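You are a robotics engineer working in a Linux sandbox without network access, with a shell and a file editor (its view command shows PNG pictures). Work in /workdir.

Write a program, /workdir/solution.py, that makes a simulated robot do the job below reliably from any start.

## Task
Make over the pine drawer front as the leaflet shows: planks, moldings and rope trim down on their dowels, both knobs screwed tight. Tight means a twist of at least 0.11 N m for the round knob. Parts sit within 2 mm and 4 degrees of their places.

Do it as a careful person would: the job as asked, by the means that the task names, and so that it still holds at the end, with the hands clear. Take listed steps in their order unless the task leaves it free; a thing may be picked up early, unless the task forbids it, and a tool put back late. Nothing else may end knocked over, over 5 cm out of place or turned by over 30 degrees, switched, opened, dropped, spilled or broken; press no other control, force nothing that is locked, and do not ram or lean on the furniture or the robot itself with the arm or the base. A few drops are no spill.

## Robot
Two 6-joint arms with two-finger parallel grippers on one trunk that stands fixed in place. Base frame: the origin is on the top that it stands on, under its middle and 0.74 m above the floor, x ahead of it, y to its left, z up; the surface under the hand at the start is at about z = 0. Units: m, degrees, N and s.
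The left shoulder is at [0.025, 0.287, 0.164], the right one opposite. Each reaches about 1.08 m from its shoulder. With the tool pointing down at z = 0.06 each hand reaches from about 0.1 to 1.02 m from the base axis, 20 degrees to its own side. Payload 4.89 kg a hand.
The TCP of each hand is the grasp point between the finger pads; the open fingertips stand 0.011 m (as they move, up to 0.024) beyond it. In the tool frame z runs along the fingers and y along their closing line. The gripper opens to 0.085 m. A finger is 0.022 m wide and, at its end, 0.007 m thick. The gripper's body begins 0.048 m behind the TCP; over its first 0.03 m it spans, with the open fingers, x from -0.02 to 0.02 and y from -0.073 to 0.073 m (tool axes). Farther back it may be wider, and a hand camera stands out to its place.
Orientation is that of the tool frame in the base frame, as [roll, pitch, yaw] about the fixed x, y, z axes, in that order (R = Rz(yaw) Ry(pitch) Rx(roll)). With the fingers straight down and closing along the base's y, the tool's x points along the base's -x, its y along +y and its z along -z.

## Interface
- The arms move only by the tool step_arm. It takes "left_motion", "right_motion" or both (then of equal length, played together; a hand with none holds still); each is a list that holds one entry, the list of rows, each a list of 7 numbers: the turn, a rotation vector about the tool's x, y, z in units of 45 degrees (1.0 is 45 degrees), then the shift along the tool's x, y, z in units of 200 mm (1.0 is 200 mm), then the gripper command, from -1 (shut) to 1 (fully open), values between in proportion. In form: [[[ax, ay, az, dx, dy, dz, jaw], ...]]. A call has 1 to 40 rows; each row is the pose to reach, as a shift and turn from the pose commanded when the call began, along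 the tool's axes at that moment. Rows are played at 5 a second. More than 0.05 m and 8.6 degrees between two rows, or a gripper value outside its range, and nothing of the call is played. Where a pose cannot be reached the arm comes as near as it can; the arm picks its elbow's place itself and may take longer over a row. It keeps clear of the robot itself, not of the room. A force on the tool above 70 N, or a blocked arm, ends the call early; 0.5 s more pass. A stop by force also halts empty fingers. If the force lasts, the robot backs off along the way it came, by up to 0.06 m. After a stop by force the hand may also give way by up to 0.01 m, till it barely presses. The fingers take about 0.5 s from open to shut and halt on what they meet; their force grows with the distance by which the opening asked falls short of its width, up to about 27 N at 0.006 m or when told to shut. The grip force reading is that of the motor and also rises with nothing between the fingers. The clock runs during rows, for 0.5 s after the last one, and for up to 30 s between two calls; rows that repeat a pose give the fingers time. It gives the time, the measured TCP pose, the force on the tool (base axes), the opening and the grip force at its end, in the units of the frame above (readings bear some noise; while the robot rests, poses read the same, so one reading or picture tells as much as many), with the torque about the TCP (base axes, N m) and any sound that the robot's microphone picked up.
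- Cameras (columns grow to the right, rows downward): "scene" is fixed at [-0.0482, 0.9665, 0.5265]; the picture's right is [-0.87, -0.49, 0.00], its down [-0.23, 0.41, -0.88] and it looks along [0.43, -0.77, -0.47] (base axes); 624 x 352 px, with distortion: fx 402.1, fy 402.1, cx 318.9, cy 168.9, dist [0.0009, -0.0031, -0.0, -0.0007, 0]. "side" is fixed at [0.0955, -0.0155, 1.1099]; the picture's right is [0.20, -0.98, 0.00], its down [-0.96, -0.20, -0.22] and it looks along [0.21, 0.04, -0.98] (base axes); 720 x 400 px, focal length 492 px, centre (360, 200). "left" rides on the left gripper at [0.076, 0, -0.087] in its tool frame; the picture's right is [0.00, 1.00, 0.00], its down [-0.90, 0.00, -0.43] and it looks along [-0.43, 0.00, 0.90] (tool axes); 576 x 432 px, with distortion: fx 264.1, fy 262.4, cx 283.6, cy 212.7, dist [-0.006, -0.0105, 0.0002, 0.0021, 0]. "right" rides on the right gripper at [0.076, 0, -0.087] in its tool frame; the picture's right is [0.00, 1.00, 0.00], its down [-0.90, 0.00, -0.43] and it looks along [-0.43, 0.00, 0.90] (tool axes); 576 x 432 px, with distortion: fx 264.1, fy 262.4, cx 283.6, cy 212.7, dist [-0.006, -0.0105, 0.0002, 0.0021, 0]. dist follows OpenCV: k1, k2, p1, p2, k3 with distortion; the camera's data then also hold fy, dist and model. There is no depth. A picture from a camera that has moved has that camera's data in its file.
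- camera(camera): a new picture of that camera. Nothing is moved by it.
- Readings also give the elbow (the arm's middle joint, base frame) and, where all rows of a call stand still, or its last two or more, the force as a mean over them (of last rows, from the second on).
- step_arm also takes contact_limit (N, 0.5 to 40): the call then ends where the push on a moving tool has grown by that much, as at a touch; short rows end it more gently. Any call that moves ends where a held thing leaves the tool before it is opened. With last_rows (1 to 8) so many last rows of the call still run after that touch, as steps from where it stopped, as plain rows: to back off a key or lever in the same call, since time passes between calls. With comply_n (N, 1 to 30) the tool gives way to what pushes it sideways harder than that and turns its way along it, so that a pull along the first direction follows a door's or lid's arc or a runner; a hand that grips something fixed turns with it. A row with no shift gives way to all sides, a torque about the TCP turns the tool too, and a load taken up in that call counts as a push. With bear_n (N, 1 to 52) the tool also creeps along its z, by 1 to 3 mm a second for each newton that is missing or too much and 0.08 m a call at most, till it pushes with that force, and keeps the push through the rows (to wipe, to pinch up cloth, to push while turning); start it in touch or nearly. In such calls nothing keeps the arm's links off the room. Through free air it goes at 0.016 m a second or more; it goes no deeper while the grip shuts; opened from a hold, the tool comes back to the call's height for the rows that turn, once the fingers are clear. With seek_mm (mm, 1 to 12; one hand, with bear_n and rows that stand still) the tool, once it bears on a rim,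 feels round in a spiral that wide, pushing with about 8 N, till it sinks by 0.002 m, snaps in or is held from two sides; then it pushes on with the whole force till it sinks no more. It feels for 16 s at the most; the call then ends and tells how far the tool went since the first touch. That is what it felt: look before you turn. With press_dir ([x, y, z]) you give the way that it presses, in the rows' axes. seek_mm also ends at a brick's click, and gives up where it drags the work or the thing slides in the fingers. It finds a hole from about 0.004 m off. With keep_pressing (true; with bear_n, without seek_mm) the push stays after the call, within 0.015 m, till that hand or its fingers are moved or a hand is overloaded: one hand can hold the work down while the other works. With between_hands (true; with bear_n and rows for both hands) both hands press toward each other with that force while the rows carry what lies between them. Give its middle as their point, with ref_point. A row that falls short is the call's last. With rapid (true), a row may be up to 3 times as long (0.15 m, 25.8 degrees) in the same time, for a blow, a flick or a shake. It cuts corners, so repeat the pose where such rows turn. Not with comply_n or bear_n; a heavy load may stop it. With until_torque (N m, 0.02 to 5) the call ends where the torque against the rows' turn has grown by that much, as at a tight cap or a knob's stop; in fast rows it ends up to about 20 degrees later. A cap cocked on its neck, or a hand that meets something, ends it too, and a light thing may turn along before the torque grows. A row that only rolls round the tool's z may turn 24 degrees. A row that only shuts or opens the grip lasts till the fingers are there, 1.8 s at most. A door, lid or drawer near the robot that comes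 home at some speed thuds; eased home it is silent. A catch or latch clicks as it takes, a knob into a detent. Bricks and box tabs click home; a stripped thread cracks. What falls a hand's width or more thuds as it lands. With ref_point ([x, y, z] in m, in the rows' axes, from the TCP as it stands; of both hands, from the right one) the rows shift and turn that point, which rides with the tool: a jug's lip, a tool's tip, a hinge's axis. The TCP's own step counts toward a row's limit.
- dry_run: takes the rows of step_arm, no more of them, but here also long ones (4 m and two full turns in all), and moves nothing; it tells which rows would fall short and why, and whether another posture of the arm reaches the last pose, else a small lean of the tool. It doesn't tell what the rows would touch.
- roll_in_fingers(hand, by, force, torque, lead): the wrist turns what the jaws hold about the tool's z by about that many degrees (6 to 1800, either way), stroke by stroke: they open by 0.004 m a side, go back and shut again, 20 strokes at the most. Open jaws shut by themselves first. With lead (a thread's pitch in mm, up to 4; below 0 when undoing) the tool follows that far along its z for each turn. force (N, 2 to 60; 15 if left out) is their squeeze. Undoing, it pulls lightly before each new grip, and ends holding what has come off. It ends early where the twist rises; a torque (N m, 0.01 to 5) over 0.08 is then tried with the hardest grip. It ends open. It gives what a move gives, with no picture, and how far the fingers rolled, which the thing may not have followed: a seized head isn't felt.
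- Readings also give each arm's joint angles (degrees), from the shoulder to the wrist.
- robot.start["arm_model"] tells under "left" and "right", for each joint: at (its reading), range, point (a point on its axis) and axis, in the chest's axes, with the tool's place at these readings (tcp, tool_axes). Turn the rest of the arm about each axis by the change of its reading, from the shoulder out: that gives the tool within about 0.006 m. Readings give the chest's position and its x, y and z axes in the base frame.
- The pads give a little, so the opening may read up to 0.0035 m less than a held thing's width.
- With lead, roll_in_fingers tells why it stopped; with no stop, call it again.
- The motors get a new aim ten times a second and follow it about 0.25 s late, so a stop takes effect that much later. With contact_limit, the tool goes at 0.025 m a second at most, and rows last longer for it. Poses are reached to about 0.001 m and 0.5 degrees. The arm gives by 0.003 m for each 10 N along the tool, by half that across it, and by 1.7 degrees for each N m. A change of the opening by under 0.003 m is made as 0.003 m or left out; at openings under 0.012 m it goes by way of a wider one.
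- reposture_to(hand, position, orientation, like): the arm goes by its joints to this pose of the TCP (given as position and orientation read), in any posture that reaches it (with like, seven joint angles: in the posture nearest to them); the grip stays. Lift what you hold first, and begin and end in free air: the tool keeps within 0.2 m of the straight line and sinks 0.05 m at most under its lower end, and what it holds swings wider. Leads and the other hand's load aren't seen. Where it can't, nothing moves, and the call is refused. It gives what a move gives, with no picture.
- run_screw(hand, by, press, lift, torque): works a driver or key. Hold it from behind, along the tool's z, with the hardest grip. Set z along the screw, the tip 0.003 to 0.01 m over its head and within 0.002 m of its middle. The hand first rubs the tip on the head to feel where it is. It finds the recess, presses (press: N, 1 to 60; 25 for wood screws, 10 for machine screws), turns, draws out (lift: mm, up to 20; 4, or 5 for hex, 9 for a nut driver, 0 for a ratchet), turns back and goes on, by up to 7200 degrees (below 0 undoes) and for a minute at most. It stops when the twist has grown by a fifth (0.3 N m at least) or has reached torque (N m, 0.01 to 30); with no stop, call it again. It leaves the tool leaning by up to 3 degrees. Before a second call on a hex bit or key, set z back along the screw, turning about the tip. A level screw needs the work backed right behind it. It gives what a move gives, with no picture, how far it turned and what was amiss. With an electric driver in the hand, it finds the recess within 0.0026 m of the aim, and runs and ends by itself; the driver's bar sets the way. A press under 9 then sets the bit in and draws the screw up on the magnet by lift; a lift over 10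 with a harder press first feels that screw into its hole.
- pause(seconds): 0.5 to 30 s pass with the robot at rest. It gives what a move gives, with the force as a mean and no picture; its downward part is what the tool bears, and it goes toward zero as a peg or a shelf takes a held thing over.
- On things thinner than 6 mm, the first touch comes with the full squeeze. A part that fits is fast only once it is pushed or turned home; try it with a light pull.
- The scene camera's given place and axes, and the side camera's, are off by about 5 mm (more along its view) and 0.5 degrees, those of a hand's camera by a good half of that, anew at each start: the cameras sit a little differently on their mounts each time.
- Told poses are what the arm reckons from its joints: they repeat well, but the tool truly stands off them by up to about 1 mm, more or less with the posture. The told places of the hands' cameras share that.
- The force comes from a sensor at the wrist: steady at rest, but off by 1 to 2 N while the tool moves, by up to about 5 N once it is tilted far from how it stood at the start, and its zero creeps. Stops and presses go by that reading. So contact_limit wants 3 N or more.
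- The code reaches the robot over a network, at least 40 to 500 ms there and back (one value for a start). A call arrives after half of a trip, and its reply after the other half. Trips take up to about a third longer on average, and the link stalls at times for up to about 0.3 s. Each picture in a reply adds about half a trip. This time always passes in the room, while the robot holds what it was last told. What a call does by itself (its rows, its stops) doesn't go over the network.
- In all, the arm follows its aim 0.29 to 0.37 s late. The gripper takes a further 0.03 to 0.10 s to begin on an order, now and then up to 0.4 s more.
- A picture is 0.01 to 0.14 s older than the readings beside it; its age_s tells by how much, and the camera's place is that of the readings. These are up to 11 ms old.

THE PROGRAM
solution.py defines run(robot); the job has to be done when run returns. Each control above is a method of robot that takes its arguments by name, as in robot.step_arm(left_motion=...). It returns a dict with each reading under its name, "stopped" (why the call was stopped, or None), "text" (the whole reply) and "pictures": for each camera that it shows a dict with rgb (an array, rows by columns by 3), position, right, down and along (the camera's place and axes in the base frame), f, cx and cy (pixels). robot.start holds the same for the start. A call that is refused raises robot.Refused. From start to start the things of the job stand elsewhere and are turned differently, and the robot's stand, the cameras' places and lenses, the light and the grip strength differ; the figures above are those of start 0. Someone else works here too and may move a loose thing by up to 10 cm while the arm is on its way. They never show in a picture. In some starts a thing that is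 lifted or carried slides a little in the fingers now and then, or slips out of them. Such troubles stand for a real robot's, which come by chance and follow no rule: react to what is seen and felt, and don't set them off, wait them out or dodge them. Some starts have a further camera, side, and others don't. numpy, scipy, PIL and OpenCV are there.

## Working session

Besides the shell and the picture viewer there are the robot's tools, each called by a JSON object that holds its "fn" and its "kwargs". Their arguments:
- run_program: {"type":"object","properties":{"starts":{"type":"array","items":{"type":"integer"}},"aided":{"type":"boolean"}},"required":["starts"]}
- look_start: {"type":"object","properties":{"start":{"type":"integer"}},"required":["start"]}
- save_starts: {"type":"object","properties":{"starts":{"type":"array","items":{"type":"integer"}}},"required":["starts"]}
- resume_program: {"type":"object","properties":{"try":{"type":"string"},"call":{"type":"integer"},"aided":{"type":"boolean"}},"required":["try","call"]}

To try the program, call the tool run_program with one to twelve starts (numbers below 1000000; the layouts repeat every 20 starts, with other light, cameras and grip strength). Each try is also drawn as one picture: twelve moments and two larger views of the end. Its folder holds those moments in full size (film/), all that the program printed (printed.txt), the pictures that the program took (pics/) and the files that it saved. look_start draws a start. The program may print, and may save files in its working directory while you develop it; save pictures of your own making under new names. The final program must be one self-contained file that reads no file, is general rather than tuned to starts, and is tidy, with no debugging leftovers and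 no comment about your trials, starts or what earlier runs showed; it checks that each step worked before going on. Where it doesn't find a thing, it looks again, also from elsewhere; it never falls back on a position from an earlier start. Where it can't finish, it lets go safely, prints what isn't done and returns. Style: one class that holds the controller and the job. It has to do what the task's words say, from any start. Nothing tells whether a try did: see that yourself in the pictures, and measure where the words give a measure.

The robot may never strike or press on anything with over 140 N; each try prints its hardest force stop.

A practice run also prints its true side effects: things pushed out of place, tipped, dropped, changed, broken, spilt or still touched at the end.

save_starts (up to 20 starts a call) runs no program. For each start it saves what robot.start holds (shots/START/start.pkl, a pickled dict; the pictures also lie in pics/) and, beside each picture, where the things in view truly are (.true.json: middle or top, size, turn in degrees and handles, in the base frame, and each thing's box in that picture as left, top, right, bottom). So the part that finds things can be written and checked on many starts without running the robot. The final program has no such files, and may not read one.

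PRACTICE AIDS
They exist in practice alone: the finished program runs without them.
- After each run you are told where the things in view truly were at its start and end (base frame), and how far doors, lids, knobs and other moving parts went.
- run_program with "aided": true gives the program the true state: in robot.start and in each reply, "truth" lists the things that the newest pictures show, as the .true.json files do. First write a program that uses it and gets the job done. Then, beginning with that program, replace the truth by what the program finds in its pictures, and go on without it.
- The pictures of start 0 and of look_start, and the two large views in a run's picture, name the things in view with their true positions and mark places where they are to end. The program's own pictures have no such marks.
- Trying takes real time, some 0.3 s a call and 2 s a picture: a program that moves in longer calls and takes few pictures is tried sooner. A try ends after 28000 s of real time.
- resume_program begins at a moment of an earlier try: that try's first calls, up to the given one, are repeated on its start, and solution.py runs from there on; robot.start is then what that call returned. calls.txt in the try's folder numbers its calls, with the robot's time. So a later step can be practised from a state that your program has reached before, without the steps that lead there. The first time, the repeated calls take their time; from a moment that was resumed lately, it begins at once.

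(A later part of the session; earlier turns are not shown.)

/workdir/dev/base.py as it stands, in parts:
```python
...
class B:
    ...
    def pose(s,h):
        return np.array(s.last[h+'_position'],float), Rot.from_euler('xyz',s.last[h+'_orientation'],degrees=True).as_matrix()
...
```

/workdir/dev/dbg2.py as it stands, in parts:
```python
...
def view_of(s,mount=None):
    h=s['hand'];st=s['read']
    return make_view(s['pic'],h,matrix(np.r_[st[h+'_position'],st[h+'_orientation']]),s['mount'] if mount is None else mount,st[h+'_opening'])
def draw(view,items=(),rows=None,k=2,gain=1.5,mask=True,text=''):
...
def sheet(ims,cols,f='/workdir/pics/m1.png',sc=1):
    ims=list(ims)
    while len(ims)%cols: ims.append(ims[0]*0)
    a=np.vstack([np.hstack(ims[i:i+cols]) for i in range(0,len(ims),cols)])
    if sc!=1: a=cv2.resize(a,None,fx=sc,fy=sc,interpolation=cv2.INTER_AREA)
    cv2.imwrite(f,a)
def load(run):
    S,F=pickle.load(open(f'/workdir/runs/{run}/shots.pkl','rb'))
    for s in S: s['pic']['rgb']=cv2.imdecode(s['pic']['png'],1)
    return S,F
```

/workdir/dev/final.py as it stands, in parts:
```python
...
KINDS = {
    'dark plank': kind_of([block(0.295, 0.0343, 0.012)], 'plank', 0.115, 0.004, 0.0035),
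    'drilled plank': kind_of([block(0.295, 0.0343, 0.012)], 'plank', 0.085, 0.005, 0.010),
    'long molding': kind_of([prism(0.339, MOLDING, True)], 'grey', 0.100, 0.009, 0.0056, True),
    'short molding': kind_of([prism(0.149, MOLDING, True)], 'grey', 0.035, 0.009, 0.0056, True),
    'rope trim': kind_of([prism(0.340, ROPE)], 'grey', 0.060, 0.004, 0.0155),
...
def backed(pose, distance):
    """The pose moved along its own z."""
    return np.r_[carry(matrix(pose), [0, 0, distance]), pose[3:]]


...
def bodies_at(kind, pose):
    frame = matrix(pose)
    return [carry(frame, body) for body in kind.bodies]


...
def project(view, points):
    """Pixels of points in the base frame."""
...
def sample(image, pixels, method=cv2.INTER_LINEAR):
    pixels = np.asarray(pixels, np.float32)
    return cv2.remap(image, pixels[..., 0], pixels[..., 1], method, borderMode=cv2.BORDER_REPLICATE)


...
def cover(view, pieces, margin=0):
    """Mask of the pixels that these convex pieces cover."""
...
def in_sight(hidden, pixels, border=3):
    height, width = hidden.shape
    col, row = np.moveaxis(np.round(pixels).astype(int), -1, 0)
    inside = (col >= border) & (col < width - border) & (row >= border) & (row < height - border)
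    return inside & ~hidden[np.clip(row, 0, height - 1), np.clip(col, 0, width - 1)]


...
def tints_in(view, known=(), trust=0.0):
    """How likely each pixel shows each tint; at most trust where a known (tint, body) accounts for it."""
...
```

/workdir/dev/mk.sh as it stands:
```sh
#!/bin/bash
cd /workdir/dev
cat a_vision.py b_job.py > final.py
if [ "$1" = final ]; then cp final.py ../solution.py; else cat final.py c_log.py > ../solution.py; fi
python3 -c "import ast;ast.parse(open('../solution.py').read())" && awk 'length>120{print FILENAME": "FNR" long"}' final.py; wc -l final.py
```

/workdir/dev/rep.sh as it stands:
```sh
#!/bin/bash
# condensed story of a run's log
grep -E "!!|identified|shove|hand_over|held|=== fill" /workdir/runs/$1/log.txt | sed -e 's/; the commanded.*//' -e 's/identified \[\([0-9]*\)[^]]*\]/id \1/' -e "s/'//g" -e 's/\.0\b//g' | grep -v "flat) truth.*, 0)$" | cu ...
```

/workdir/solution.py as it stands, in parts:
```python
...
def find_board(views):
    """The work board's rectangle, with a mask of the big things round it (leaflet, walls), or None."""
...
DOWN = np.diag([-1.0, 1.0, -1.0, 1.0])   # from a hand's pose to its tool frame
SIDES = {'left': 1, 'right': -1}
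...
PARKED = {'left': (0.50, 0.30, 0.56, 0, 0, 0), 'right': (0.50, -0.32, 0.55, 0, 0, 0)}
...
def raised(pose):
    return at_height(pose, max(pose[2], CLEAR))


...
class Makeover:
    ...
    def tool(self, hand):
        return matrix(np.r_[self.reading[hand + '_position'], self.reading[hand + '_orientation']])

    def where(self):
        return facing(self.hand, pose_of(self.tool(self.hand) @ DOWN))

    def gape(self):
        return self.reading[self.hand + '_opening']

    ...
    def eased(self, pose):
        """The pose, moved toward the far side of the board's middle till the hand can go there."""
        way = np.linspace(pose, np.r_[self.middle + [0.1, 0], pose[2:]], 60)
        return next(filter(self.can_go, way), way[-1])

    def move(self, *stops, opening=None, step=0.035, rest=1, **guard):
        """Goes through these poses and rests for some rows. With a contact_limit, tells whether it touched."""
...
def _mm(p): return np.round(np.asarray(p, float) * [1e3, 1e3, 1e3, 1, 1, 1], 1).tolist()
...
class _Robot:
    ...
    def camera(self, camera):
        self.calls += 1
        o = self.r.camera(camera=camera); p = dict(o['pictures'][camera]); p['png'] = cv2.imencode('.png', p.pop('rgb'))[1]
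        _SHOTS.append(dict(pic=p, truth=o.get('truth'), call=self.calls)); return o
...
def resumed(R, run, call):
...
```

```bash
cd /workdir/dev; ./rep.sh 035_start70 220; grep -n -B12 -A8 "blocked" ../runs/035_start70/log.txt | cut -c1-260; sed -n 725,738p ../runs/035_start70/calls.txt | cut -c1-300; cat ../runs/035_start70/printed.txt | cut -c1-400
```

```text
[5] === fill dark plank call 2 shot 0
[142]   held [-0, 0, -27.2, -0, -0, 0] 0.0343
[156]   !! set_bar stopped in row 2 (left hand): the held thing left the tool
[163] === fill dark plank call 77 shot 28
[239]   !! press_home the dark plank is not down
[253]   id 38 (dark plank, [317.4, 76.4, 36.9, 0.1, 1.5, 91], ASKEW) truth (dark plank, [0.317, 0.077, 0.037], -89, 2)
[272]   held [-0.1, 0, -25.5, -0, -0, 0] 0.034
[295] === fill dark plank call 137 shot 44
[364]   held [0.1, 0, -27.6, 0, 0, 0] 0.034
[370]   !! set_bar test drop: the held thing left the tool
[377] === fill dark plank call 181 shot 60
[453]   held [0.2, 0, -27.5, 0, 0, 0] 0.034
[496] === fill dark plank call 244 shot 80
[523]   held [-0.3, 0, -26.9, -0, 0, -180] 0.034
[565] === fill drilled plank call 284 shot 90
[598]   held [0.1, 0, -27.8, -0, -0, -0] 0.034
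[642] === fill long molding call 328 shot 100
[685]   held [0.4, 0, -33.1, -0, -0, 0] 0.0216
[694]   !! set_bar test drop: the held thing left the tool
[701] === fill long molding call 358 shot 108
[763]   id 116 (long molding, [338, 32.7, 47.6, 1.6, 5.2, 19.1], ASKEW) truth (long molding, [0.338, 0.033, 0.047], 19, 6)
[789]   held [-0.3, 0, -25.9, 0, -0, 0] 0.0216
[811] === fill long molding call 405 shot 122
[890]   held [-0.7, 0, -33.1, -0, -0, 180] 0.0216
[930] === fill long molding call 470 shot 142
[972]   held [-0.1, 0, -32.9, 0, 0, -180] 0.0216
[980]   !! set_bar test drop: the held thing left the tool
[987] === fill long molding call 500 shot 150
[1050]   id 158 (long molding, [335.2, 55.9, 52.9, 0.3, -0, 141], ASKEW) truth (long molding, [0.335, 0.056, 0.053], 141, 0)
[1076]   held [0.1, 0, -25.7, 0, 0, -180] 0.0216
[1101] === fill long molding call 548 shot 164
[1175]   held [0.6, 0, -33, -0, -0, -0] 0.0216
[1214] === fill short molding call 610 shot 184
[1249]   held [0.1, 0, -33.1, 0, -0, -0] 0.0216
[1302] === fill short molding call 657 shot 194
[1332]   held [-0, 0, -33.3, 0, -0, -180] 0.0216
[1341]   !! set_bar test drop: the held thing left the tool
[1352] === fill short molding call 685 shot 202
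[1412]   id 210 (short molding, [317.7, -95.8, 41.7, 86.9, 16.5, -56.5], ASKEW) truth (short molding, [0.316, -0.097, 0.042], -56, 99)
[1431]   held [-0.6, 8.5, -17.4, 90, 0, -0] 0.0172
[1434] > hand_over call 725
[1456]   held [51.1, 0, -29.3, -0, -0, -180] 0.0216
[1462]   !! hand_over stopped in row 9 (right hand): the arm was blocked
[1486] === fill short molding call 742 shot 216
[1556]   held [0.2, 0, -32.8, -0, -0, 0] 0.0216
[1599] === fill rope trim call 803 shot 236
[1635]   held [0.4, 0, -28, 0, 0, -0] 0.0136
[1677] === fill knob call 848 shot 246
[1710]   held [-0.2, 0, -42.9, 0, -0, 0] 0.0355
[1718]   !! set_knob test drop: the held thing left the tool
[1726] === fill knob call 875 shot 253
[1798]   held [-0.1, 0, -43.4, 0, 0, 0] 0.036
[2025] === fill knob call 948 shot 270
[2041]   id 270 (knob, [335.6, 76.3, 62.2, -0.3, -0.9, -36.8], ASKEW) truth (round knob, [0.336, 0.076, 0.061], -23, 0)
[2058]   held [0.3, 0, -43, 0, -0.6, 0] 0.036
[2076] === fill knob call 972 shot 276
[2156]   held [-0, 0, -42.9, 0, 0, 0] 0.036
393-[1380] > find short molding call 702
394-[1412]   search 15951 [317.6, -95.6, 42.6, 87.9, -16.8, 123.9]
395-[1412]   fit [210, 211, 212, 213, 214, 215] chg [-0.3, 0.0, -1.0, 5.1, 0.3, -0.4] doubt [0.1, 0.0, 0.1] share 0.80 ends 0.73 pins 0 bias -0.61
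396-[1412]   fit [210, 211, 212, 213, 214, 215] chg [-0.3, 0.0, -1.0, 3.1, 0.3, -0.4] doubt [0.1, 0.0, 0.1] share 0.80 ends 0.73 pins 0 bias -0.61
397-[1412]   identified [210, 211, 212, 213, 214, 215] ('short molding', [317.7, -95.8, 41.7, 86.9, 16.5, -56.5], 'ASKEW') truth ('short molding', [0.316, -0.097, 0.042], -56.0, 99)
398-[1412] > pick short molding  call 715
399-[1422]   touch above end 3.8 stopped [320.2, -100.2, 58.5, -0.0, 16.6, -56.7] off [0.3, -1.2] [0.9, -0.9, 0.6] 0.034
400-[1429] > check_unmoved short molding call 722
401-[1431]   held [-0.6, 8.5, -17.4, 90.0, 0.0, -0.0] 0.0172
402-[1434] > hand_over call 725
403-[1446] > take_over   call 728
404-[1456]   held [51.1, 0.0, -29.3, -0.0, -0.0, -180.0] 0.0216
405:[1462]   !! hand_over stopped in row 9 (right hand): the arm was blocked; the commanded pose is now the measured one
406-[1462] > recover call 734
407-[1462] > lay_aside call 734
408-[1472]   touch above end 9.6 stopped [392.3, 159.2, 37.9, -0.2, -0.2, -89.8] off [0.3, 0.1] [-0.9, 1.2, 2.2] 0.0216
409-[1472] > let_go call 737
410-[1486] === fill short molding call 742 shot 216
411-[1486] > survey call 742
412-[1518]   fit [216, 217, 218, 219, 220, 221, 222, 223, 224, 225] chg [1.9, -2.2, 0.0, 0.0, 0.0, 0.3] doubt [0.1, 0.0, 0.0] share 0.99 ends 0.97 pins 21 bias -0.03
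413-[1518]   stock rope trim [338.0, -268.0, 9.0, 0.0, 0.0, 0.0] 0.67
725 1434.3 s step_arm
726 1439.6 s step_arm
727 1443.3 s step_arm
728 1445.8 s step_arm
729 1449.5 s step_arm
730 1453.8 s step_arm
731 1455.7 s step_arm
732 1457.4 s step_arm
733 1459.0 s step_arm
734 1462.3 s step_arm
735 1466.9 s step_arm
736 1468.2 s step_arm
737 1472.1 s step_arm
738 1473.8 s step_arm
dark plank: stopped in row 2 (left hand): the held thing left the tool; the commanded pose is now the measured one
dark plank: the dark plank is not down
dark plank: the dark plank lay askew and is laid flat first
dark plank: test drop: the held thing left the tool
long molding: test drop: the held thing left the tool
long molding: the long molding lay askew and is laid flat first
long molding: test drop: the held thing left the tool
long molding: the long molding lay askew and is laid flat first
short molding: test drop: the held thing left the tool
short molding: stopped in row 9 (right hand): the arm was blocked; the commanded pose is now the measured one
knob: test drop: the held thing left the tool
knob: the knob lay askew and is laid flat first
The drawer front is made over.
```

```bash
cd /workdir/dev; ./rep.sh 035_start62 200 | head -90; cat dbg2.py
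```

```text
[6] === fill dark plank call 2 shot 0
[137]   held [-0.1, 0, -27.2, 0, 0, 0] 0.0341
[144]   !! set_bar test drop: the held thing left the tool
[151] === fill dark plank call 73 shot 27
[227]   held [0.1, 0, -27.2, 0, -0, -0] 0.0341
[263] === fill dark plank call 136 shot 47
[284]   id 47 None truth (long molding, [0.454, 0.1, 0.018], -86, 0)
[326]   id 59 None truth (drilled plank, [0.375, 0.371, 0.015], 0, 0)
[326]   !! find no dark plank is found
[336] === fill dark plank call 176 shot 65
[412]   id 79 None truth (dark plank, [0.264, 0.057, 0.033], -93, 0)
[439]   id 85 None truth (drilled plank, [0.375, 0.371, 0.015], 0, 0)
[460]   id 91 (dark plank, [307.2, 369.7, 22.8, 34.7, -0, 9], ASKEW) truth (drilled plank, [0.375, 0.371, 0.015], 0, 0)
[481]   held [-0.2, 0, -16.1, 0, 0, -0] 0.0343
[498] === fill dark plank call 260 shot 97
[557]   id 107 (dark plank, [185.2, -71.5, 25.2, 41.3, 3.2, -100.5], ASKEW) truth (dark plank, [0.187, -0.072, 0.021], -101, 23)
[574]   held [0.4, 6, -20.4, 90, -0, -0] 0
[577]   !! pick the dark plank is not gripped well
[582] === fill dark plank call 304 shot 113
[655]   id 127 None truth (dark plank, [0.264, 0.057, 0.033], -93, 0)
[683]   id 133 (dark plank, [355.4, 310.9, 23.3, 37.4, -0, 9], ASKEW) truth (drilled plank, [0.421, 0.312, 0.015], 0, 0)
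[704]   held [-0.5, -6, -21.4, 90, 0, -180] 0
[708]   !! pick the dark plank is not gripped well
[712] === fill dark plank call 370 shot 139
[787]   id 155 (dark plank, [355.4, 312.6, 21.9, -26.9, -0.2, -7.6], ASKEW) truth (drilled plank, [0.421, 0.312, 0.015], 0, 0)
[808]   held [-124.6, 6, -22.2, 90, 0, 0] 0
[811]   !! pick the dark plank is not gripped well
[815] === fill dark plank call 427 shot 161
[892]   id 175 None truth (dark plank, [0.264, 0.057, 0.033], -93, 0)
[919]   id 181 (dark plank, [355.3, 311, 23.4, 36.9, 0.1, 9], ASKEW) truth (drilled plank, [0.421, 0.312, 0.015], 0, 0)
[919] > shove dark plank call 483
[937]   !! pick the fingers had no room beside the dark plank
[941] === fill dark plank call 489 shot 187
[1018]   id 203 None truth (drilled plank, [0.417, 0.304, 0.015], -2, 0)
[1038]   id 209 (dark plank, [352.2, 305.7, 23.2, 36.8, 0, 7.3], ASKEW) truth (drilled plank, [0.417, 0.304, 0.015], -2, 0)
[1060]   held [-0.3, -6, -21.6, 90, -0, 180] 0
[1062]   !! pick the dark plank is not gripped well
[1066] === fill dark plank call 558 shot 215
[1143]   id 229 None truth (dark plank, [0.264, 0.057, 0.033], -93, 0)
[1170]   id 235 (dark plank, [352.4, 304.8, 23.5, 38.6, -0, 7.3], ASKEW) truth (drilled plank, [0.417, 0.304, 0.015], -2, 0)
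[1191]   held [-0.2, -6, -21.3, 90, -0, -180] 0
[1194]   !! pick the dark plank is not gripped well
[1198] === fill dark plank call 625 shot 241
[1254]   id 251 (dark plank, [178.5, -70.1, 9.9, -5.8, -1.1, 81], ASKEW) truth (dark plank, [0.178, -0.07, 0.011], -99, 7)
[1264] > shove dark plank call 661
[1275]   !! pick the fingers had no room beside the dark plank
[1280] === fill dark plank call 667 shot 257
[1353]   id 271 None truth (dark plank, [0.264, 0.057, 0.033], -93, 0)
[1380]   id 277 (dark plank, [352.5, 305.4, 23, 34.9, 0, 7.3], ASKEW) truth (drilled plank, [0.417, 0.304, 0.015], -2, 0)
[1401]   !! pick stopped in row 4 (left hand): the held thing left the tool
[1405] === fill dark plank call 731 shot 283
[1482]   id 299 None truth (drilled plank, [0.417, 0.304, 0.015], -2, 0)
[1502]   !! find stopped in row 5 (left hand): the force on the tool passed its limit at 73 N (the readings are from after the stop)
[1505] === fill dark plank call 789 shot 310
[1581]   id 324 None truth (dark plank, [0.264, 0.057, 0.033], -93, 0)
[1609]   id 330 (dark plank, [352.4, 305.3, 23.3, 37.6, -0, 7.3], ASKEW) truth (drilled plank, [0.417, 0.304, 0.015], -2, 0)
[1626]   !! pick stopped in row 4 (left hand): the held thing left the tool
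from a_vision import *
import pickle, time
np.set_printoptions(precision=4,suppress=True,linewidth=200)
TOLD=np.eye(4); TOLD[:3,:3]=Rotation.from_matrix(np.c_[[0,1,0],[-0.9026,0,-0.4305],[-0.4305,0,0.9026]]).as_matrix(); TOLD[:3,3]=[0.0765,0,-0.087]
def mm(p): return np.round(np.asarray(p)*[1e3,1e3,1e3,1,1,1],2).tolist()
def view_of(s,mount=None):
    h=s['hand'];st=s['read']
    return make_view(s['pic'],h,matrix(np.r_[st[h+'_position'],st[h+'_orientation']]),s['mount'] if mount is None else mount,st[h+'_opening'])
def draw(view,items=(),rows=None,k=2,gain=1.5,mask=True,text=''):
    im=np.clip(view.image*gain,0,255).astype(np.uint8)[...,::-1]
    im=cv2.resize(im,None,fx=k,fy=k,interpolation=cv2.INTER_CUBIC)
    P=lambda p:tuple(int(x) for x in np.round(((p+0.5)*k-0.5)*16))
    if mask:
        cs,_=cv2.findContours(cv2.resize(view.gripper.astype(np.uint8),None,fx=k,fy=k),cv2.RETR_LIST,cv2.CHAIN_APPROX_SIMPLE); cv2.drawContours(im,cs,-1,(255,100,0),1)
    for bodies,pose in items:
      for corners in bodies:
        _,at,_,_=outline(view,corners,matrix(pose))
        for p in at:
            if np.abs(p).max()<2000: cv2.circle(im,P(p),8,(0,255,255),-1,cv2.LINE_AA,4)
    if rows is not None:
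        for r in rows:
            if r[7]>0: cv2.circle(im,P(r[3:5]),10 if r[8]!=2 else 30,(0,0,255),-1 if r[8]!=2 else 1,cv2.LINE_AA,4)
    im=cv2.rotate(im,cv2.ROTATE_180)
    cv2.putText(im,text,(4,16),0,0.55,(0,255,255),1)
    return im
def sheet(ims,cols,f='/workdir/pics/m1.png',sc=1):
    ims=list(ims)
    while len(ims)%cols: ims.append(ims[0]*0)
    a=np.vstack([np.hstack(ims[i:i+cols]) for i in range(0,len(ims),cols)])
    if sc!=1: a=cv2.resize(a,None,fx=sc,fy=sc,interpolation=cv2.INTER_AREA)
    cv2.imwrite(f,a)
def load(run):
    S,F=pickle.load(open(f'/workdir/runs/{run}/shots.pkl','rb'))
    for s in S: s['pic']['rgb']=cv2.imdecode(s['pic']['png'],1)
    return S,F
```

```bash
cd /workdir/dev; cat ex11.py; ./mk.sh; cat >> ../solution.py <<'EOF'

def run(robot):
    R = _Robot(robot); j = resumed(R, '035_start70', 732)
    j.hand = 'right'; j.aim = j.where(); j.openings = {'left': 0, 'right': j.gape()}
    S, _ = _pickle.load(open('/workdir/runs/035_start70/shots.pkl', 'rb'))
    for h in SIDES: print(h, robot.start[h + '_position'], robot.start[h + '_orientation'], robot.start[h + '_joint angles'])
    L = j.tool('left') @ DOWN
    j.middle = np.array(MID)
    print('aim', _mm(j.aim))
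    start, end = raised(j.aim), raised(PARKED['right'])
    between = np.linspace(start, end, 2 + int(math.dist(start[:3], end[:3]) / 0.035))[1:-1]
    for b in between: print(_mm(b), _mm(j.eased(b)))
    cv2.imwrite('a0.png', robot.camera(camera='scene')['pictures']['scene']['rgb'][..., ::-1])
    for n, b in enumerate(between[:8]):
        try: j.move(j.eased(b))
        except RuntimeError as e: print(e); break
        r = j.reading
        print(_mm(j.where()), r['right_joint angles'], r['right_wrist_force'], r['left_wrist_force'], [l for l in r['text'].split('\n') if 'short' in l])
        cv2.imwrite('b%d.png' % n, robot.camera(camera='scene')['pictures']['scene']['rgb'][..., ::-1])
EOF
python3 - <<'EOF'
import sys; sys.path.insert(0,'/workdir/dev')
from dbg2 import *
S,F=load('035_start70')
B=find_board([view_of(s) for s in S[202:210]]); print(B.pose,B.length,B.width)
open('/workdir/solution.py','a').write('MID = %r\n'%B.pose[:2].tolist())
EOF
```

```text
def run(robot):
    R = _Robot(robot); j = resumed(R, RUN, CALL)
    _f = j.fill
    def fill(place):
        if any(place is p for p in j.seated): return
        _log('=== fill', place.name, 'call', R.calls, 'shot', len(_SHOTS)); _f(place)
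    j.fill = fill
    for h in SIDES: j.openings[h] = min(j.reading[h + '_opening'], OPEN)
    try: j.run()
    except Exception:
        _log(_tb.format_exc()); print(_tb.format_exc())
    finally: _save()
1352 final.py
[ 0.336  0.074  0.009  0.     0.    90.   ] 0.8999998569488525 0.3479999303817749
```

{"fn": "resume_program", "kwargs": {"try": "035_start70", "call": 732, "aided": true}}

```text
start 70: the program ran to its end; ended at 1473 s after 19 calls; force stops 0; side effects: front molding2 is still touched; picture: runs/036_start70/film.png
truly, at the start (base frame, m): pine drawer front middle [0.272, 0.076, 0.028], turned -90.0 degrees; long molding middle [0.403, 0.076, 0.018], turned -90.0 degrees; long molding middle [0.456, 0.076, 0.018], turned 90.0 degrees; short molding middle [0.267, -0.144, 0.018], turned -180.0 degrees; short molding middle [0.267, -0.199, 0.018], turned 0.0 degrees; drilled plank middle [0.325, 0.371, 0.015], turned 0.0 degrees; dark plank middle [0.325, 0.304, 0.015], turned 0.0 degrees; dark plank middle [0.325, 0.438, 0.015], turned 0.0 degrees; rope trim middle [0.337, -0.269, 0.017], turned 0.0 degrees; round knob middle [0.402, -0.144, 0.026], turned -90.0 degrees; round knob middle [0.417, -0.202, 0.026], turned 129.0 degrees; drawer front leaflet middle [0.633, 0.101, 0.133], turned -90.0 degrees; drawer front work board middle [0.337, 0.076, 0.005], turned -90.0 degrees
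truly, at the end (base frame, m): pine drawer front middle [0.272, 0.076, 0.028], turned -90.0 degrees; long molding middle [0.344, 0.077, 0.036], turned 90.0 degrees; long molding middle [0.216, 0.076, 0.036], turned -90.0 degrees; short molding middle [0.336, 0.074, 0.11], turned 155.0 degrees; short molding middle [0.28, 0.236, 0.036], turned 180.0 degrees; drilled plank middle [0.28, 0.076, 0.033], turned -90.0 degrees; dark plank middle [0.245, 0.076, 0.033], turned 90.0 degrees; dark plank middle [0.316, 0.077, 0.033], turned -90.0 degrees; rope trim middle [0.337, -0.269, 0.017], turned 0.0 degrees; round knob middle [0.402, -0.144, 0.026], turned -90.0 degrees; round knob middle [0.417, -0.202, 0.026], turned 129.0 degrees; drawer front work board middle [0.337, 0.076, 0.005], turned -90.0 degrees; drawer front leaflet middle [0.633, 0.101, 0.133], turned -90.0 degrees
] [38.3, 14.4, 0.0, 138.5, 194.8, 71.5, -109.4]
aim [330.3, 62.6, 122.3, -45.0, -0.1, 154.9]
[339.7, 41.3, 146.1, -42.5, -0.1, 146.3] [339.7, 41.3, 146.1, -42.5, -0.1, 146.3]
[349.2, 20.1, 169.8, -40.0, -0.1, 137.7] [349.2, 20.1, 169.8, -40.0, -0.1, 137.7]
[358.6, -1.2, 193.6, -37.5, -0.1, 129.1] [358.6, -1.2, 193.6, -37.5, -0.1, 129.1]
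[368.0, -22.4, 217.3, -35.0, -0.1, 120.5] [368.0, -22.4, 217.3, -35.0, -0.1, 120.5]
[377.4, -43.7, 241.1, -32.5, -0.1, 111.9] [377.4, -43.7, 241.1, -32.5, -0.1, 111.9]
[386.9, -64.9, 264.9, -30.0, -0.1, 103.3] [386.9, -64.9, 264.9, -30.0, -0.1, 103.3]
[396.3, -86.2, 288.6, -27.5, -0.1, 94.7] [396.3, -86.2, 288.6, -27.5, -0.1, 94.7]
[405.7, -107.4, 312.4, -25.0, -0.1, 86.1] [405.7, -107.4, 312.4, -25.0, -0.1, 86.1]
[415.2, -128.7, 336.2, -22.5, -0.0, 77.4] [415.2, -128.7, 336.2, -22.5, -0.0, 77.4]
[424.6, -150.0, 359.9, -20.0, -0.0, 68.8] [424.6, -150.0, 359.9, -20.0, -0.0, 68.8]
[434.0, -171.2, 383.7, -17.5, -0.0, 60.2] [434.0, -171.2, 383.7, -17.5, -0.0, 60.2]
[443.4, -192.5, 407.4, -15.0, -0.0, 51.6] [443.4, -192.5, 407.4, -15.0, -0.0, 51.6]
[452.9, -213.7, 431.2, -12.5, -0.0, 43.0] [452.9, -213.7, 431.2, -12.5, -0.0, 43.0]
[462.3, -235.0, 455.0, -10.0, -0.0, 34.4] [462.3, -235.0, 455.0, -10.0, -0.0, 34.4]
[471.7, -256.2, 478.7, -7.5, -0.0, 25.8] [471.7, -256.2, 478.7, -7.5, -0.0, 25.8]
[481.1, -277.5, 502.5, -5.0, -0.0, 17.2] [481.1, -277.5, 502.5, -5.0, -0.0, 17.2]
[490.6, -298.7, 526.2, -2.5, -0.0, 8.6] [490.6, -298.7, 526.2, -2.5, -0.0, 8.6]
[340.4, 41.6, 146.3, -42.5, 0.1, 146.4] [38.9, 8.0, 0.0, 138.3, 187.5, 78.4, -103.1] [0.2, -1.4, 1.0] [-1.5, 2.9, 0.8] []
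[349.6, 20.5, 169.6, -40.4, 0.2, 137.9] [39.4, 2.5, 0.0, 137.2, 179.8, 84.6, -96.6] [0.0, -1.4, 0.6] [-1.6, 2.7, 0.8] []
[358.4, -1.1, 193.6, -37.4, -0.1, 129.0] [39.5, -2.7, 0.0, 134.9, 169.6, 90.2, -89.5] [0.0, -0.8, 0.8] [-1.9, 2.9, 0.9] []
[368.3, -22.7, 216.9, -34.9, -0.1, 120.4] [39.2, -6.5, 0.0, 132.0, 160.1, 95.0, -82.7] [-0.2, -0.5, 0.4] [-1.6, 2.8, 0.9] []
[377.7, -43.8, 241.0, -32.7, -0.3, 111.8] [38.4, -9.6, 0.0, 128.7, 150.8, 98.6, -75.8] [-0.3, -0.9, 0.6] [-1.7, 2.8, 0.9] []
[386.6, -65.6, 265.3, -29.9, 0.0, 103.5] [37.1, -11.7, 0.0, 124.4, 140.5, 101.6, -69.2] [-0.2, -0.4, 0.8] [-1.6, 3.0, 0.8] []
[396.9, -86.5, 288.7, -27.5, -0.1, 94.7] [35.3, -12.9, 0.0, 120.1, 131.4, 103.6, -62.2] [-0.2, -0.6, 0.7] [-1.5, 3.2, 0.8] []
[405.4, -107.7, 312.5, -25.2, -0.1, 85.8] [33.3, -13.5, 0.0, 115.4, 122.4, 104.9, -55.2] [-0.2, -0.3, 0.9] [-1.7, 2.9, 0.8] []
```

```bash
cd /workdir/dev; sed -i "s/resumed(R, '035_start70', 732)/resumed(R, '035_start70', 733)/; s/    for b in between: print.*//" ../solution.py; python3 - <<'EOF'
s=open('/workdir/solution.py').read()
s=s.replace("    for n, b in enumerate(between[:8]):","    for n, b in enumerate(np.linspace(start, between[7], 17)[1:]):")
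open('/workdir/solution.py','w').write(s)
EOF
```

```text
(no output)
```

{"fn": "resume_program", "kwargs": {"try": "035_start70", "call": 733, "aided": true}}

```text
start 70: the program ran to its end; ended at 1471 s after 16 calls; force stops 0; side effects: front molding2 is still touched; picture: runs/037_start70/film.png
truly, at the start (base frame, m): pine drawer front middle [0.272, 0.076, 0.028], turned -90.0 degrees; long molding middle [0.403, 0.076, 0.018], turned -90.0 degrees; long molding middle [0.456, 0.076, 0.018], turned 90.0 degrees; short molding middle [0.267, -0.144, 0.018], turned -180.0 degrees; short molding middle [0.267, -0.199, 0.018], turned 0.0 degrees; drilled plank middle [0.325, 0.371, 0.015], turned 0.0 degrees; dark plank middle [0.325, 0.304, 0.015], turned 0.0 degrees; dark plank middle [0.325, 0.438, 0.015], turned 0.0 degrees; rope trim middle [0.337, -0.269, 0.017], turned 0.0 degrees; round knob middle [0.402, -0.144, 0.026], turned -90.0 degrees; round knob middle [0.417, -0.202, 0.026], turned 129.0 degrees; drawer front leaflet middle [0.633, 0.101, 0.133], turned -90.0 degrees; drawer front work board middle [0.337, 0.076, 0.005], turned -90.0 degrees
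truly, at the end (base frame, m): pine drawer front middle [0.272, 0.076, 0.028], turned -90.0 degrees; long molding middle [0.344, 0.077, 0.036], turned 90.0 degrees; long molding middle [0.216, 0.076, 0.036], turned -90.0 degrees; short molding middle [0.336, 0.074, 0.11], turned 155.0 degrees; short molding middle [0.28, 0.236, 0.036], turned 180.0 degrees; drilled plank middle [0.28, 0.076, 0.033], turned -90.0 degrees; dark plank middle [0.245, 0.076, 0.033], turned 90.0 degrees; dark plank middle [0.316, 0.077, 0.033], turned -90.0 degrees; rope trim middle [0.337, -0.269, 0.017], turned 0.0 degrees; round knob middle [0.402, -0.144, 0.026], turned -90.0 degrees; round knob middle [0.417, -0.202, 0.026], turned 129.0 degrees; drawer front work board middle [0.337, 0.076, 0.005], turned -90.0 degrees; drawer front leaflet middle [0.633, 0.101, 0.133], turned -90.0 degrees
left [0.2959, 0.1085, 0.1247] [-135.0, 0.0, 154.9] [4.1, -10.1, 0.0, 140.3, 110.4, 48.7, -28.5]
right [0.3004, -0.0016, 0.1925] [-135.0, 0.1, -25.2] [32.1, -8.6, 0.0, 145.2, 176.7, 67.4, -114.4]
aim [300.4, -1.6, 192.5, -45.0, -0.1, 154.8]
[307.2, -11.8, 204.6, -43.5, 0.1, 150.0] [32.6, -11.6, 0.0, 144.1, 172.6, 71.5, -110.7] [0.4, -1.3, 1.0] [-1.7, 2.9, 0.7] []
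[314.0, -22.8, 216.8, -42.2, -0.1, 144.7] [33.1, -14.2, 0.0, 142.8, 168.7, 75.6, -106.3] [-0.1, -1.5, 0.9] [-1.7, 3.0, 0.7] []
[320.9, -33.3, 228.7, -40.5, 0.0, 139.4] [33.8, -16.3, 0.0, 141.0, 164.1, 79.9, -102.0] [0.0, -1.1, 1.0] [-1.6, 2.8, 0.5] []
[326.6, -44.4, 240.2, -39.3, 0.0, 134.4] [34.1, -18.2, 0.0, 139.4, 160.0, 83.5, -98.0] [0.1, -1.2, 0.8] [-1.5, 2.9, 0.8] []
[333.4, -54.7, 252.0, -37.6, -0.1, 129.1] [34.5, -19.4, 0.0, 137.1, 155.1, 87.2, -93.6] [-0.1, -1.1, 0.8] [-1.6, 2.8, 1.0] []
[341.4, -65.4, 264.1, -35.9, 0.0, 123.6] [34.6, -20.3, 0.0, 134.6, 150.2, 90.5, -89.2] [-0.2, -0.9, 1.6] [-1.8, 2.8, 0.7] []
stopped in row 2 (right hand): the arm was blocked (forearm on something outside); the commanded pose is now the measured one
```

```bash
cd /workdir/dev; cat > t38.py <<'EOF'
from dbg2 import *
S,F=load('035_start87')
ims=[]
for i in (102,103,104,106):
    v=view_of(S[i]); o=tints_in(v)
    ims.append(draw(v,k=1,mask=False,gain=1.4,text=str(i)))
    ims.append(np.ascontiguousarray(np.uint8(np.dstack([o[...,4],o[...,2],o[...,3]])*255)[::-1,::-1]))
    r,g,b=np.moveaxis(np.log(cv2.GaussianBlur(v.image,(0,0),0.8)+3),-1,0)
    t=[t for t in S[i]['truth'] if 'drilled' in t['name']][0]
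    k=KINDS['drilled plank']
    pose=backed(np.r_[t['centre'],90,0,t['yaw']],-k.height/2)
    m=cover(v,bodies_at(k,pose))&~v.gripper
    m=cv2.erode(m.astype(np.uint8),np.ones((5,5))).astype(bool)
    p=m&(o[...,2]>0.5); q=m&(o[...,3]>0.5)
    f=(o[...,2]>0.5)&~cv2.dilate(m.astype(np.uint8),np.ones((15,15))).astype(bool)
    for n,mk in (('plank as pine',p),('plank as plank',q),('other pine',f),('table',o[...,1]>0.5),('board',o[...,0]>0.5)):
        if mk.sum(): print(i,n,mk.sum(),np.percentile((r-b)[mk],[10,50,90]).round(2),np.percentile((g-(r+b)/2)[mk],[10,50,90]).round(3),np.percentile(v.image[...,1][mk],[10,50,90]).round())
    print(t)
sheet(ims,4,sc=0.75)
EOF
python3 t38.py
```

```text
102 plank as pine 6412 [0.72 0.84 0.99] [-0.005  0.037  0.093] [15. 20. 24.]
102 plank as plank 5185 [-0.02  0.37  0.84] [-0.103 -0.061 -0.031] [22. 52. 99.]
102 other pine 47710 [0.73 0.95 1.11] [-0.008  0.037  0.085] [30. 53. 76.]
102 table 22366 [0.16 0.26 0.43] [0.033 0.064 0.092] [15. 23. 77.]
102 board 68617 [-0.14 -0.07  0.15] [0.122 0.145 0.167] [ 46.  92. 111.]
{'name': 'drilled plank', 'centre': [0.364, 0.29, 0.026], 'size': [0.295, 0.034, 0.012], 'yaw': 180.0, 'tilt': 90, 'foot_top_z': [0.009, 0.043]}
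103 plank as pine 822 [0.52 1.03 1.18] [-0.02  -0.006  0.01 ] [29. 36. 44.]
103 plank as plank 5835 [0.81 1.03 1.15] [-0.084 -0.051 -0.024] [27. 33. 40.]
103 other pine 27595 [0.87 1.12 1.22] [0.005 0.049 0.086] [29. 54. 70.]
103 table 38769 [0.18 0.36 0.51] [0.033 0.069 0.092] [17. 44. 98.]
103 board 127870 [-0.11 -0.07  0.16] [0.127 0.144 0.161] [ 56.  97. 106.]
{'name': 'drilled plank', 'centre': [0.364, 0.29, 0.026], 'size': [0.295, 0.034, 0.012], 'yaw': 180.0, 'tilt': 90, 'foot_top_z': [0.009, 0.043]}
104 plank as pine 7387 [0.7  0.81 0.92] [-0.015  0.013  0.051] [20. 28. 33.]
104 plank as plank 4724 [0.77 0.89 1.01] [-0.093 -0.054 -0.029] [20. 25. 30.]
104 other pine 11634 [0.8  1.01 1.15] [0.015 0.064 0.13 ] [20. 43. 70.]
104 table 70300 [0.22 0.42 0.52] [0.045 0.066 0.087] [ 19.  99. 114.]
104 board 126607 [-0.1  -0.07  0.05] [0.128 0.144 0.158] [ 57. 103. 113.]
{'name': 'drilled plank', 'centre': [0.364, 0.29, 0.026], 'size': [0.295, 0.034, 0.012], 'yaw': 180.0, 'tilt': 90, 'foot_top_z': [0.009, 0.043]}
106 plank as pine 188 [0.56 0.76 0.92] [-0.02  -0.001  0.031] [35. 39. 46.]
106 plank as plank 1820 [0.73 0.88 0.97] [-0.097 -0.068 -0.039] [32. 36. 41.]
106 other pine 6484 [0.54 1.08 1.36] [0.004 0.111 0.216] [32. 44. 68.]
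106 table 95363 [0.19 0.33 0.46] [0.045 0.067 0.085] [ 43.  94. 116.]
106 board 63980 [-0.15 -0.06  0.11] [0.127 0.147 0.163] [ 47.  98. 110.]
{'name': 'drilled plank', 'centre': [0.364, 0.29, 0.026], 'size': [0.295, 0.034, 0.012], 'yaw': 180.0, 'tilt': 90, 'foot_top_z': [0.009, 0.043]}
```

View /workdir/pics/m1.png

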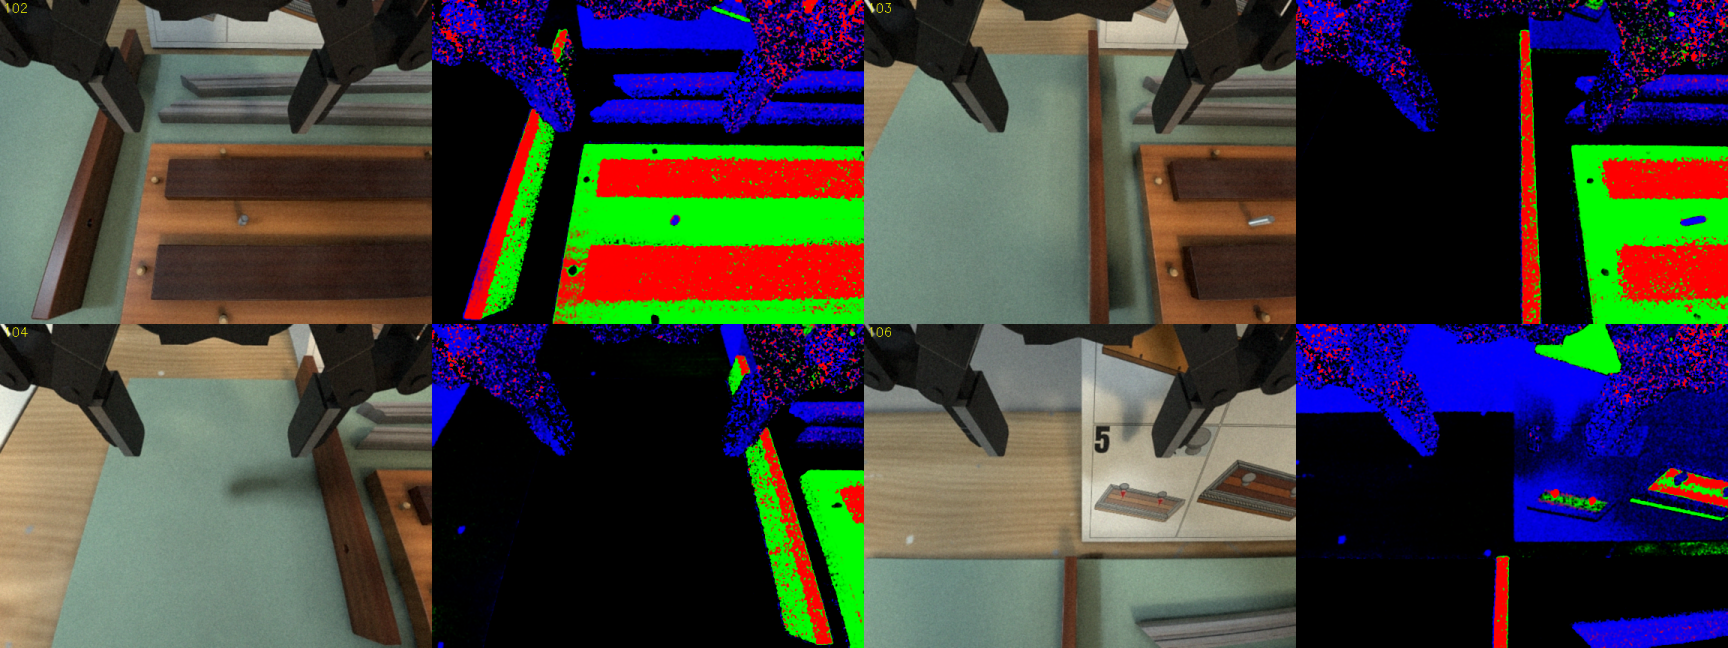

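```bash
cd /workdir/dev; cat > t39.py <<'EOF'
from dbg2 import *
import glob
# where the back wall meets the table, from survey pictures
for run in ['035_start62','035_start70','035_start87','035_start60','035_start72','035_start76','035_start77','035_start93']:
    S,F=load(run); V=[view_of(s) for s in S[:8]]; B=find_board(V)
    out=[]
    for v in V:
        for y in (-0.35,0.4):
            xs=np.arange(0.55,1.0,0.002); P=np.c_[xs,np.full(len(xs),B.pose[1]+y),np.zeros(len(xs))]
            px=project(v,P); ok=in_sight(v.gripper,px)
            t=sample(tints_in(v).astype(np.float32)[...,1],px[None])[0]
            tr=[i for i in range(10,len(xs)-10) if ok[i-10:i+10].all() and t[i-10:i].mean()>0.7 and t[i:i+10].mean()<0.3]
            if tr: out.append(round(xs[tr[len(tr)//2]]-B.pose[0],3))
    print(run,B.pose[:2].round(3),out)
EOF
python3 t39.py; grep -n -A14 "^\[15[0-9]\] > survey" ../runs/035_start62/log.txt | cut -c1-160 | head -30
```

```text
035_start62 [0.387 0.073] [np.float64(0.409), np.float64(0.419)]
035_start70 [0.335 0.075] [np.float64(0.409)]
035_start87 [0.334 0.079] [np.float64(0.416), np.float64(0.356)]
035_start60 [0.361 0.073] [np.float64(0.443), np.float64(0.431)]
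035_start72 [0.332 0.068] [np.float64(0.424), np.float64(0.422)]
035_start76 [0.342 0.023] [np.float64(0.408), np.float64(0.39), np.float64(0.416), np.float64(0.352)]
035_start77 [0.387 0.076] [np.float64(0.427), np.float64(0.405)]
035_start93 [0.319 0.021] [np.float64(0.431), np.float64(0.299), np.float64(0.423), np.float64(0.427)]
58:[151] > survey call 73
59-[181]   fit [27, 28, 29, 30, 31, 32, 33, 34, 35, 36] chg [1.1, -1.0, 0.0, 0.0, 0.0, -1.2] doubt [0.0, 0.0, 0.0] share 1.00 ends 1.00 pins 78 bias -0.19
60-[181]   stock dark plank [374.0, 304.0, 9.0, 0.0, 0.0, 0.0] 0.90
61-[181]   stock drilled plank [376.0, 370.0, 9.0, 0.0, 0.0, 0.0] 0.86
62-[181]   stock dark plank [406.0, 172.0, 9.0, 0.0, 0.0, 89.8] 0.69
63-[181]   stock drilled plank [374.0, 338.0, 9.0, 0.0, 0.0, 18.6] 0.39
64-[181]   stock long molding [506.0, 78.0, 9.0, 0.0, 0.0, 89.2] 0.81
65-[181]   stock long molding [454.0, 100.0, 9.0, 0.0, 0.0, 93.8] 0.81
66-[181]   stock rope trim [386.0, -268.0, 9.0, 0.0, 0.0, 0.0] 0.73
67-[181]   stock long molding [340.0, -200.0, 9.0, 0.0, 0.0, 178.5] 0.45
68-[181]   stock short molding [316.0, -198.0, 9.0, 0.0, 0.0, 0.0] 0.84
69-[181]   stock short molding [316.0, -144.0, 9.0, 0.0, 0.0, 177.2] 0.82
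70-[181]   stock short molding [452.0, -174.0, 9.0, 0.0, 0.0, 90.6] 0.47
71-[181]   stock knob [452.0, -144.0, 9.0, 0.0, 0.0, 0.0] 0.87
72-[181]   stock knob [452.0, -206.0, 9.0, 0.0, 0.0, 0.0] 0.80
```

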